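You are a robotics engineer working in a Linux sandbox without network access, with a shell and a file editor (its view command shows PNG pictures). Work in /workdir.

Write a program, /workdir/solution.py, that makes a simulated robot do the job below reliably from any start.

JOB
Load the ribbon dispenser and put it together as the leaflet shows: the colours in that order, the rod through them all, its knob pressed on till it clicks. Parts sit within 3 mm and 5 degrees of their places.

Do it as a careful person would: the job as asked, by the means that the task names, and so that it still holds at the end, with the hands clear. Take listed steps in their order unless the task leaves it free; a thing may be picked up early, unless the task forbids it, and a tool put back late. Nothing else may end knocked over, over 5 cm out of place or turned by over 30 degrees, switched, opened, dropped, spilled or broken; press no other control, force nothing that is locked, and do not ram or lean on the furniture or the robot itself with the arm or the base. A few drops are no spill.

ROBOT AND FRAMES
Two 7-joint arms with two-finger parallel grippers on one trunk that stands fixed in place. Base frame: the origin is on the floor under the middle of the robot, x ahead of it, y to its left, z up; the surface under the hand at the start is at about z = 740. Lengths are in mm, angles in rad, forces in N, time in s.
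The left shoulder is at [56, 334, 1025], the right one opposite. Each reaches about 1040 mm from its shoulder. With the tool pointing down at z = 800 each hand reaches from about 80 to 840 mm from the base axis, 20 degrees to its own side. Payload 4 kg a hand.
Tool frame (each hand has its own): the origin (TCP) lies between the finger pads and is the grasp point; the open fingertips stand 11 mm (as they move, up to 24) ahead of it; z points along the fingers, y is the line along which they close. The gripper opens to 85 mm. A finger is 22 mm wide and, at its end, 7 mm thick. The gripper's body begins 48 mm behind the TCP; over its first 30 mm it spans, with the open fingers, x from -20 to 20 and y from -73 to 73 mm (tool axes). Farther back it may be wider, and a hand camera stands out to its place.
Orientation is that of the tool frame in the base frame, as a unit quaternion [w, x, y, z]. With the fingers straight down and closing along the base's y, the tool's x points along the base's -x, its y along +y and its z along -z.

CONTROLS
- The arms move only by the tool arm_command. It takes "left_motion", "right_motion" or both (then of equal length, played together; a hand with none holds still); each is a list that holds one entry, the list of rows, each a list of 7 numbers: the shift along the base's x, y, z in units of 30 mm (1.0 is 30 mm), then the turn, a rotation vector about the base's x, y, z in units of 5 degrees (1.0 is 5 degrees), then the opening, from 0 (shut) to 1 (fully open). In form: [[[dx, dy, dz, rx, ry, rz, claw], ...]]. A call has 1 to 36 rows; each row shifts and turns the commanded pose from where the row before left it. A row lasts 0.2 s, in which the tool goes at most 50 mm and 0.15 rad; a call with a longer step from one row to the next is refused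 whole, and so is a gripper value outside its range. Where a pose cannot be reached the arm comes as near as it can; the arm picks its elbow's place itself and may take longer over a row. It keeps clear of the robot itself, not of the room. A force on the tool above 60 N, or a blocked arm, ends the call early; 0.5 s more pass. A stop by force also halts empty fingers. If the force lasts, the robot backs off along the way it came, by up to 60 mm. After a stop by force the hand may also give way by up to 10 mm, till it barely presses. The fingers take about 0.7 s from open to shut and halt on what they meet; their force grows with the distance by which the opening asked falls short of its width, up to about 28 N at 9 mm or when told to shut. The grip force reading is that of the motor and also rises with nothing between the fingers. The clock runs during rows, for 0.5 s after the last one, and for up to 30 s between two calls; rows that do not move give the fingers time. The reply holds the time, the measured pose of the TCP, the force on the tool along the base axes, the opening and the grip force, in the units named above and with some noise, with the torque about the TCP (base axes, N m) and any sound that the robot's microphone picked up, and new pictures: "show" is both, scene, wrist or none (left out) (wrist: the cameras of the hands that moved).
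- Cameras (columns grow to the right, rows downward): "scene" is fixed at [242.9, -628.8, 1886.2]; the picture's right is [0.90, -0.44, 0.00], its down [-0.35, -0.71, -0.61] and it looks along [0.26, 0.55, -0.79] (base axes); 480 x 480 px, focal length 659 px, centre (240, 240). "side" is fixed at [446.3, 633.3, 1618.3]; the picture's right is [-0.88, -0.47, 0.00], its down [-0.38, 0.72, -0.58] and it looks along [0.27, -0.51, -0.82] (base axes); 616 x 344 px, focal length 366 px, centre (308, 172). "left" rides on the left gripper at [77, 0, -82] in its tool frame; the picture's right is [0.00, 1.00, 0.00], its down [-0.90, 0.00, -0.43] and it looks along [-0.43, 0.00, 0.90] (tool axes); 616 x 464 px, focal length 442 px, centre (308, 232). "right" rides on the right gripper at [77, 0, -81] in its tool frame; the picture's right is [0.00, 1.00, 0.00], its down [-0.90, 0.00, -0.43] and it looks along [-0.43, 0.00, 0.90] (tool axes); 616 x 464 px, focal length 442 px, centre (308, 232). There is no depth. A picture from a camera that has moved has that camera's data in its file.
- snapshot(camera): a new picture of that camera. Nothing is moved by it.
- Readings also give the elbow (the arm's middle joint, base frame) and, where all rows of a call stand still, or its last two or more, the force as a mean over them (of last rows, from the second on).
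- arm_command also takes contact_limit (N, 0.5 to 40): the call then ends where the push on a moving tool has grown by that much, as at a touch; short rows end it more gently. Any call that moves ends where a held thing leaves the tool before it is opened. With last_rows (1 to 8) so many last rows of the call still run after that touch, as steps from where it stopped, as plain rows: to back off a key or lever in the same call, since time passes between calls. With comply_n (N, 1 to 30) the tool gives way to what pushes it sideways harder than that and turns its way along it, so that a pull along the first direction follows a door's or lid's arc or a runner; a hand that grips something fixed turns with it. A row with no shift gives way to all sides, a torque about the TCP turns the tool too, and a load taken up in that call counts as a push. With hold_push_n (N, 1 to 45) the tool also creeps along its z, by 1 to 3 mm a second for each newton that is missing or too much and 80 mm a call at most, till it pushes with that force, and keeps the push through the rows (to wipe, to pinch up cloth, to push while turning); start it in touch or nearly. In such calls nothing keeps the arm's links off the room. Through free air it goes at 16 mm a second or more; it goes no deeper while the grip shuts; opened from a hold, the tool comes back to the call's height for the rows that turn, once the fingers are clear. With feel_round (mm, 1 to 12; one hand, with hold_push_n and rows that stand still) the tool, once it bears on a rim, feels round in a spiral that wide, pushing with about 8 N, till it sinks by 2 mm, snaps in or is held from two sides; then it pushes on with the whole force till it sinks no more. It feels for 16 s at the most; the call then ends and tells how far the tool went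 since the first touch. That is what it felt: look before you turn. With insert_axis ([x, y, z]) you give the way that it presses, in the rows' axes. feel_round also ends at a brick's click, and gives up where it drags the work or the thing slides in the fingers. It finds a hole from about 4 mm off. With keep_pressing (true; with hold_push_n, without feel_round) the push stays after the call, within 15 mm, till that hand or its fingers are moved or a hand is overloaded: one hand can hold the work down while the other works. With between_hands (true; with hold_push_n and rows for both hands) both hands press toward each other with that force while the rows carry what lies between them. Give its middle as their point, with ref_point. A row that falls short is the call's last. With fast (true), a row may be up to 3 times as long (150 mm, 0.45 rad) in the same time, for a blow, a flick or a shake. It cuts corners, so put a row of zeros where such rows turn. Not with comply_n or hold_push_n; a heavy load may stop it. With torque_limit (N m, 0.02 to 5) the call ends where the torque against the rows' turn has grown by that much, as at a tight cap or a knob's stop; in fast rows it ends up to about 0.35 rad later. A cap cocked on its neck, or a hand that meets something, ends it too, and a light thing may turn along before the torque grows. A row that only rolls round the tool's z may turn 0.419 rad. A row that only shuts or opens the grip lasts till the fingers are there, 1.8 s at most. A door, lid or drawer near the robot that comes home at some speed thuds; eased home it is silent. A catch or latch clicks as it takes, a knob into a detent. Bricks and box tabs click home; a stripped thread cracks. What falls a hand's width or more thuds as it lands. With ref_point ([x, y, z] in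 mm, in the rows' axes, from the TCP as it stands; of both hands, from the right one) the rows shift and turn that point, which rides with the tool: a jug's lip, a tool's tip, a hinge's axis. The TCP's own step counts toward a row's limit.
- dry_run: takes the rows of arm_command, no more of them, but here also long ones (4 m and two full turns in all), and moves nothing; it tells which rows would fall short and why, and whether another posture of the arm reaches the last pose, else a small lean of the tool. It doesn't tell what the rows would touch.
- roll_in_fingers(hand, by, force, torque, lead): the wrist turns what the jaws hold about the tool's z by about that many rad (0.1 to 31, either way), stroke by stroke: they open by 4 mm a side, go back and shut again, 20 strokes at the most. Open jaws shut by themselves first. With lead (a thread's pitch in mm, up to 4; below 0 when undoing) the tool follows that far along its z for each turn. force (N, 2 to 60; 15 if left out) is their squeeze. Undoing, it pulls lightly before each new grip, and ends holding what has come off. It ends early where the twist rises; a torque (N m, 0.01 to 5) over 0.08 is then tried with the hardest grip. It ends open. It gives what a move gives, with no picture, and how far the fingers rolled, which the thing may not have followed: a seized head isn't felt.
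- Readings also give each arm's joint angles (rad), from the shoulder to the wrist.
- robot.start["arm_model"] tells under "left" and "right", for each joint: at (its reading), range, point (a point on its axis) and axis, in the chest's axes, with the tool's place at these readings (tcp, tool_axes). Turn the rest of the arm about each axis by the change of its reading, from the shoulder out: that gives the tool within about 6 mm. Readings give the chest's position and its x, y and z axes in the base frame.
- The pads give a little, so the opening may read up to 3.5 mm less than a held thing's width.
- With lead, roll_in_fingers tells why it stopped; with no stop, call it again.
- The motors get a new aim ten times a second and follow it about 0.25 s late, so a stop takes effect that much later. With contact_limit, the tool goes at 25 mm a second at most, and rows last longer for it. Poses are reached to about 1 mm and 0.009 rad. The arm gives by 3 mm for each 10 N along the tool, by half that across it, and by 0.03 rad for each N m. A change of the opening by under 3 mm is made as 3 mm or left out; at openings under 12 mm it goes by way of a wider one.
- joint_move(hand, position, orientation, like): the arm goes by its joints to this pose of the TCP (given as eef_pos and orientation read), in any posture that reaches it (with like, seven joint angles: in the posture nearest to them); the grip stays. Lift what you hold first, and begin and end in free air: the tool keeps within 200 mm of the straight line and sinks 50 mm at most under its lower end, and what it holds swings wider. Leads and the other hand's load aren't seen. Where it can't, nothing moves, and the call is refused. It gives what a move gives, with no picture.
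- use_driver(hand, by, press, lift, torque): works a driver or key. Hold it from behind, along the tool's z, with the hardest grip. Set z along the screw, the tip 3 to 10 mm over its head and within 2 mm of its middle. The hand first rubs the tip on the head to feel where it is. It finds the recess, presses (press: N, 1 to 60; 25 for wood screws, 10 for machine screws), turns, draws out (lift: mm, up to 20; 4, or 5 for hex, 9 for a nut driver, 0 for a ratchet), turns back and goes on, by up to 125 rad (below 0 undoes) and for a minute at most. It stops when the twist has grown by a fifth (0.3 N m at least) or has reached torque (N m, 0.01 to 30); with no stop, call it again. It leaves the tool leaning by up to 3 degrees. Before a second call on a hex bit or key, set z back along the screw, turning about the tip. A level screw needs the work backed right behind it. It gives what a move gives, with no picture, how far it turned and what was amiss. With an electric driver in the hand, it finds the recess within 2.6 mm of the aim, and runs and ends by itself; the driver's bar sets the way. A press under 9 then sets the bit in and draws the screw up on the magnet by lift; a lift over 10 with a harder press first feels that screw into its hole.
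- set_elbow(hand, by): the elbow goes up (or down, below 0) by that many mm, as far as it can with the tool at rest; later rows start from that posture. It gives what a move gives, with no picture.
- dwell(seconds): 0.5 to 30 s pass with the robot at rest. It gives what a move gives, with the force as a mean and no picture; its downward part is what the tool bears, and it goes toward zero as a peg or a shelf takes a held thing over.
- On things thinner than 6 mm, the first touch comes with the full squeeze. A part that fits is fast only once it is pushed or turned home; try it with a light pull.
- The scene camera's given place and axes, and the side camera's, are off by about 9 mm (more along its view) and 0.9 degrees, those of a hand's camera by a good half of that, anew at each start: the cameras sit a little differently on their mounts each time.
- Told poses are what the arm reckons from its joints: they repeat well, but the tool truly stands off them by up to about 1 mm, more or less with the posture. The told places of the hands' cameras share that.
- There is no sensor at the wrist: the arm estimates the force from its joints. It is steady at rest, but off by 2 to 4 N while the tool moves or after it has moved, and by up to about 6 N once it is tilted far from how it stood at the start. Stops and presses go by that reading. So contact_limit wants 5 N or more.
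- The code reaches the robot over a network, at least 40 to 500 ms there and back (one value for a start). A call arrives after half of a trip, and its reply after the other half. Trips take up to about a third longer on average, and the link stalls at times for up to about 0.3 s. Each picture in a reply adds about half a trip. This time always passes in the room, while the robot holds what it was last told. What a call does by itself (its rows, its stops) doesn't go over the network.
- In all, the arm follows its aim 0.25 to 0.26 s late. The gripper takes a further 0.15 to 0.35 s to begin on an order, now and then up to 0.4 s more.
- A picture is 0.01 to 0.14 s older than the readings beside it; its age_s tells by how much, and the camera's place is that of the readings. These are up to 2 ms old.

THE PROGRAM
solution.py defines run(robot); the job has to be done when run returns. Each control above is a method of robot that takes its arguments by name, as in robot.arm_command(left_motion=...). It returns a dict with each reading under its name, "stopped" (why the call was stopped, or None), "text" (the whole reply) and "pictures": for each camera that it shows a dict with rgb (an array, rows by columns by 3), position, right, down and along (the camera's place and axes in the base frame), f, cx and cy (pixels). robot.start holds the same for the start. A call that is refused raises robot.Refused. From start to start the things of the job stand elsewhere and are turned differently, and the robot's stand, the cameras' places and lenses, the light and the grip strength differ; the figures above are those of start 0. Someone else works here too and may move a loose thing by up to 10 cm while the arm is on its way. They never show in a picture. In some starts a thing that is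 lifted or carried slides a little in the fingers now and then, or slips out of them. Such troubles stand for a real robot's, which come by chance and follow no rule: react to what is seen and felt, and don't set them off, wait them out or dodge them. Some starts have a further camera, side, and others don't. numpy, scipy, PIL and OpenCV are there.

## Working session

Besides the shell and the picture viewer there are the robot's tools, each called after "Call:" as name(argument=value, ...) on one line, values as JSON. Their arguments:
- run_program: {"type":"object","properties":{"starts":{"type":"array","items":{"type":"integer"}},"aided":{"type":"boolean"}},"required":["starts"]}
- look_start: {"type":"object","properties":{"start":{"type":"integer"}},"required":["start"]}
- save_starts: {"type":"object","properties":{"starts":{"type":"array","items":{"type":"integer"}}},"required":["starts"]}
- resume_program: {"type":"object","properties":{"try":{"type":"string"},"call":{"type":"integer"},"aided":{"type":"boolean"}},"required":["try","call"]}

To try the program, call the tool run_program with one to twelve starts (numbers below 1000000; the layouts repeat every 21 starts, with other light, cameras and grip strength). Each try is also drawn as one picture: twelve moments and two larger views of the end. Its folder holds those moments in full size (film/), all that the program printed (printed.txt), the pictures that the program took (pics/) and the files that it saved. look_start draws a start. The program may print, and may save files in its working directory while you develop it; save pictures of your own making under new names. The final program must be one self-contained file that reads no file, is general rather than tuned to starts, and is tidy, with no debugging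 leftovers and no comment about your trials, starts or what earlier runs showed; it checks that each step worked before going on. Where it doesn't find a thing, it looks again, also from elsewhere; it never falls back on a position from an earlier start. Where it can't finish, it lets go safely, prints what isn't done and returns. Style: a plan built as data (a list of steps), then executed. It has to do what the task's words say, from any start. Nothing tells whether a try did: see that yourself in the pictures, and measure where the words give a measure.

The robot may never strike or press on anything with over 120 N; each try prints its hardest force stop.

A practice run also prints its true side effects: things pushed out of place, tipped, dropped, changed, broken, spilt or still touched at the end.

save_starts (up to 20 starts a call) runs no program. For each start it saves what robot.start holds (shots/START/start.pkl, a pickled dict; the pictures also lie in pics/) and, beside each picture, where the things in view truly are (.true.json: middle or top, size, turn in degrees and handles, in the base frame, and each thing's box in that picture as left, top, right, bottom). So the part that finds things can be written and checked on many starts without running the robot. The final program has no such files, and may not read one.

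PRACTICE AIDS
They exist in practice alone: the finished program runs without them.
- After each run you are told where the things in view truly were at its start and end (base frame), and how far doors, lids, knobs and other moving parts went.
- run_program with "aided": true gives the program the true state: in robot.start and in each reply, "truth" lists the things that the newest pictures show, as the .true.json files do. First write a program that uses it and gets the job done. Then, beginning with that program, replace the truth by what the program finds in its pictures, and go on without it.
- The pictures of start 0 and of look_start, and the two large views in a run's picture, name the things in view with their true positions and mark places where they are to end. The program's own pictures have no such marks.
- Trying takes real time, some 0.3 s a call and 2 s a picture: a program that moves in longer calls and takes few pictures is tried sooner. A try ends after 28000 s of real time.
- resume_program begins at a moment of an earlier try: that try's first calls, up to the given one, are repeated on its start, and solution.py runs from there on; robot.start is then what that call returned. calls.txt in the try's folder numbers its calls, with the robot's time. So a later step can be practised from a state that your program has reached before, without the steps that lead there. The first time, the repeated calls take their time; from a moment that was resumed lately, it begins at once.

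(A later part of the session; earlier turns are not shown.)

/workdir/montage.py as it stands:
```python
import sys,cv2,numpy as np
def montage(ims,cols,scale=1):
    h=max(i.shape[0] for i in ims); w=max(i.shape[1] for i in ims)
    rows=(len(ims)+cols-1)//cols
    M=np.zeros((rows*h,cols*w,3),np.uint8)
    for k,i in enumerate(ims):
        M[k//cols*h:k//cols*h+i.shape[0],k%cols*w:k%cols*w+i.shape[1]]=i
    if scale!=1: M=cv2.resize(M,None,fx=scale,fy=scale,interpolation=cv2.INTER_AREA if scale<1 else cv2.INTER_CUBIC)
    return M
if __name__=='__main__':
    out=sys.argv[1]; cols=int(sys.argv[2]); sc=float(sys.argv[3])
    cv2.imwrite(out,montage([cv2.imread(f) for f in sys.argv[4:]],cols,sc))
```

```bash
cd /workdir && python - <<'E'
import numpy as np
# start: frame(x,y,yaw), 6 reels(x,y,yaw), panel, guide, rod, lid, knob
D={
54:[(496,1,-90),(498,86,0),(497,52,0),(497,18,0),(497,-16,-180),(497,-50,180),(497,-84,180),(533,2,90),(460,0,-90),(496,-3,0),(496,2,-91),(497,125,180)],
55:[(451,-6,-91),(452,80,179),(451,45,179),(452,12,180),(451,-23,179),(450,-56,-1),(450,-91,179),(487,-5,-91),(414,-6,-91),(450,-9,-1),(451,-5,-91),(451,120,179)],
56:[(500,-6,-90),(501,79,180),(501,44,180),(501,10,180),(501,-23,180),(501,-58,180),(499,-91,180),(536,-6,-90),(463,-6,-90),(499,-10,0),(499,-6,-90),(500,119,180)],
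57:[(500,-5,-91),(500,80,-1),(501,45,-1),(501,12,-1),(500,-22,-1),(499,-56,-1),(499,-90,179),(536,-5,-91),(462,-5,-91),(499,-9,-1),(500,-5,-91),(501,120,-1)],
58:[(450,-1,-90),(451,85,180),(451,50,180),(451,16,0),(451,-18,0),(450,-51,180),(451,-86,180),(487,0,-90),(413,-1,-90),(450,-4,0),(451,0,-90),(450,125,180)],
59:[(503,-5,-90),(505,80,180),(503,46,180),(502,12,180),(503,-21,-1),(502,-57,180),(502,-91,180),(540,-6,90),(466,-4,-90),(502,-9,0),(503,-5,-91),(503,120,180)],
60:[(496,-5,-90),(495,80,180),(496,46,180),(496,13,180),(496,-22,0),(496,-55,0),(497,-90,-179),(532,-4,-90),(458,-6,-90),(495,-8,0),(495,-6,-90),(494,120,180)],
61:[(505,-3,-89),(503,81,1),(504,47,1),(505,14,1),(505,-20,1),(505,-55,1),(506,-88,1),(542,-2,91),(468,-5,-89),(504,-7,1),(506,-3,-89),(502,122,-179)],
62:[(501,-5,-91),(502,80,0),(501,47,0),(502,13,0),(501,-22,179),(501,-56,0),(500,-89,-1),(538,-5,-90),(464,-5,-91),(500,-8,0),(501,-5,-91),(502,120,179)],
63:[(497,-6,-91),(497,78,-1),(497,44,179),(497,11,178),(498,-23,-1),(497,-57,179),(497,-91,180),(533,-7,-91),(460,-7,-91),(496,-10,-1),(497,-6,-91),(497,119,179)],
64:[(499,-9,-91),(500,76,179),(500,42,-1),(499,8,179),(499,-26,179),(498,-60,179),(499,-94,179),(536,-10,-91),(462,-9,-91),(498,-13,-1),(498,-9,-91),(500,116,179)],
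65:[(498,-3,-91),(500,83,180),(498,49,179),(497,14,179),(497,-19,179),(498,-53,180),(497,-88,179),(534,-3,-91),(461,-2,-91),(497,-6,-1),(497,-3,-91),(499,122,179)]}
G=np.array([(0,85),(0,51),(0,17),(0,-17),(0,-51),(0,-85),(37,0),(-37,0),(0,-3.5),(0,0),(0,125)])
for s,d in D.items():
    d=np.array(d,float); a=np.radians(d[0,2]+90); R=np.array([[np.cos(a),-np.sin(a)],[np.sin(a),np.cos(a)]])
    e=np.linalg.norm((d[1:,:2]-d[0,:2])@R-G,axis=1); y=abs((d[1:,2]-d[0,2]+45)%90-45)
    print(s,'worst %.1f mm, %.0f deg'%(e.max(),y.max()))
E
fs=""; for s in 54 55 56 57 58 59 60 61 62 63 64 65; do fs="$fs $(ls runs/055_start$s/pics/*.png | sort -V | tail -1)"; done; python montage.py v/k.png 4 0.6 $fs; cmp solution.py runs/055_start65/solution.py && echo same file
```

```text
54 worst 2.0 mm, 1 deg
55 worst 2.4 mm, 1 deg
56 worst 1.4 mm, 0 deg
57 worst 1.5 mm, 0 deg
58 worst 1.4 mm, 0 deg
59 worst 2.0 mm, 1 deg
60 worst 2.0 mm, 1 deg
61 worst 1.4 mm, 0 deg
62 worst 1.3 mm, 1 deg
63 worst 2.2 mm, 1 deg
64 worst 1.5 mm, 0 deg
65 worst 1.3 mm, 1 deg
same file
```

View /workdir/v/k.png

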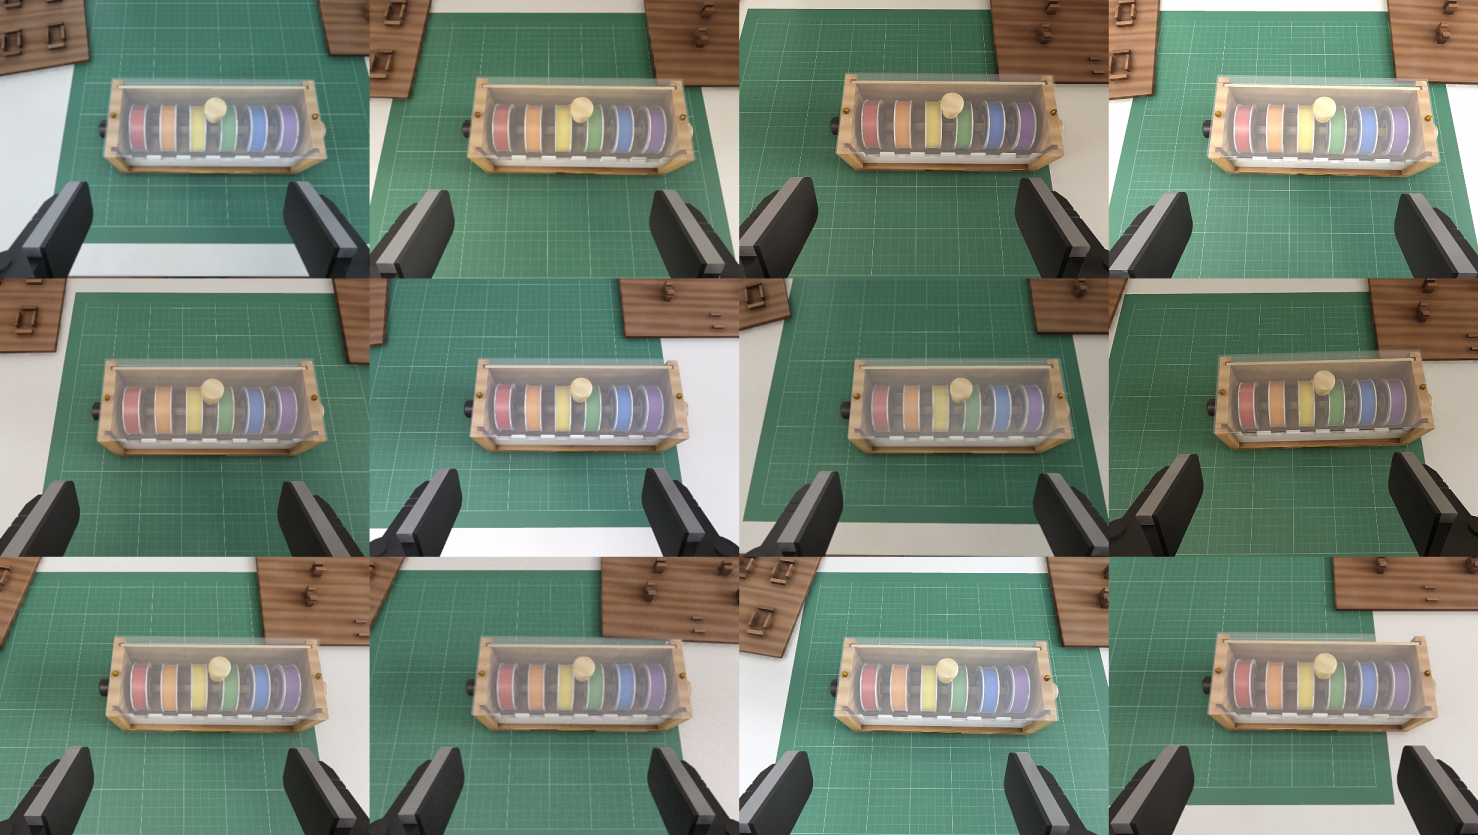

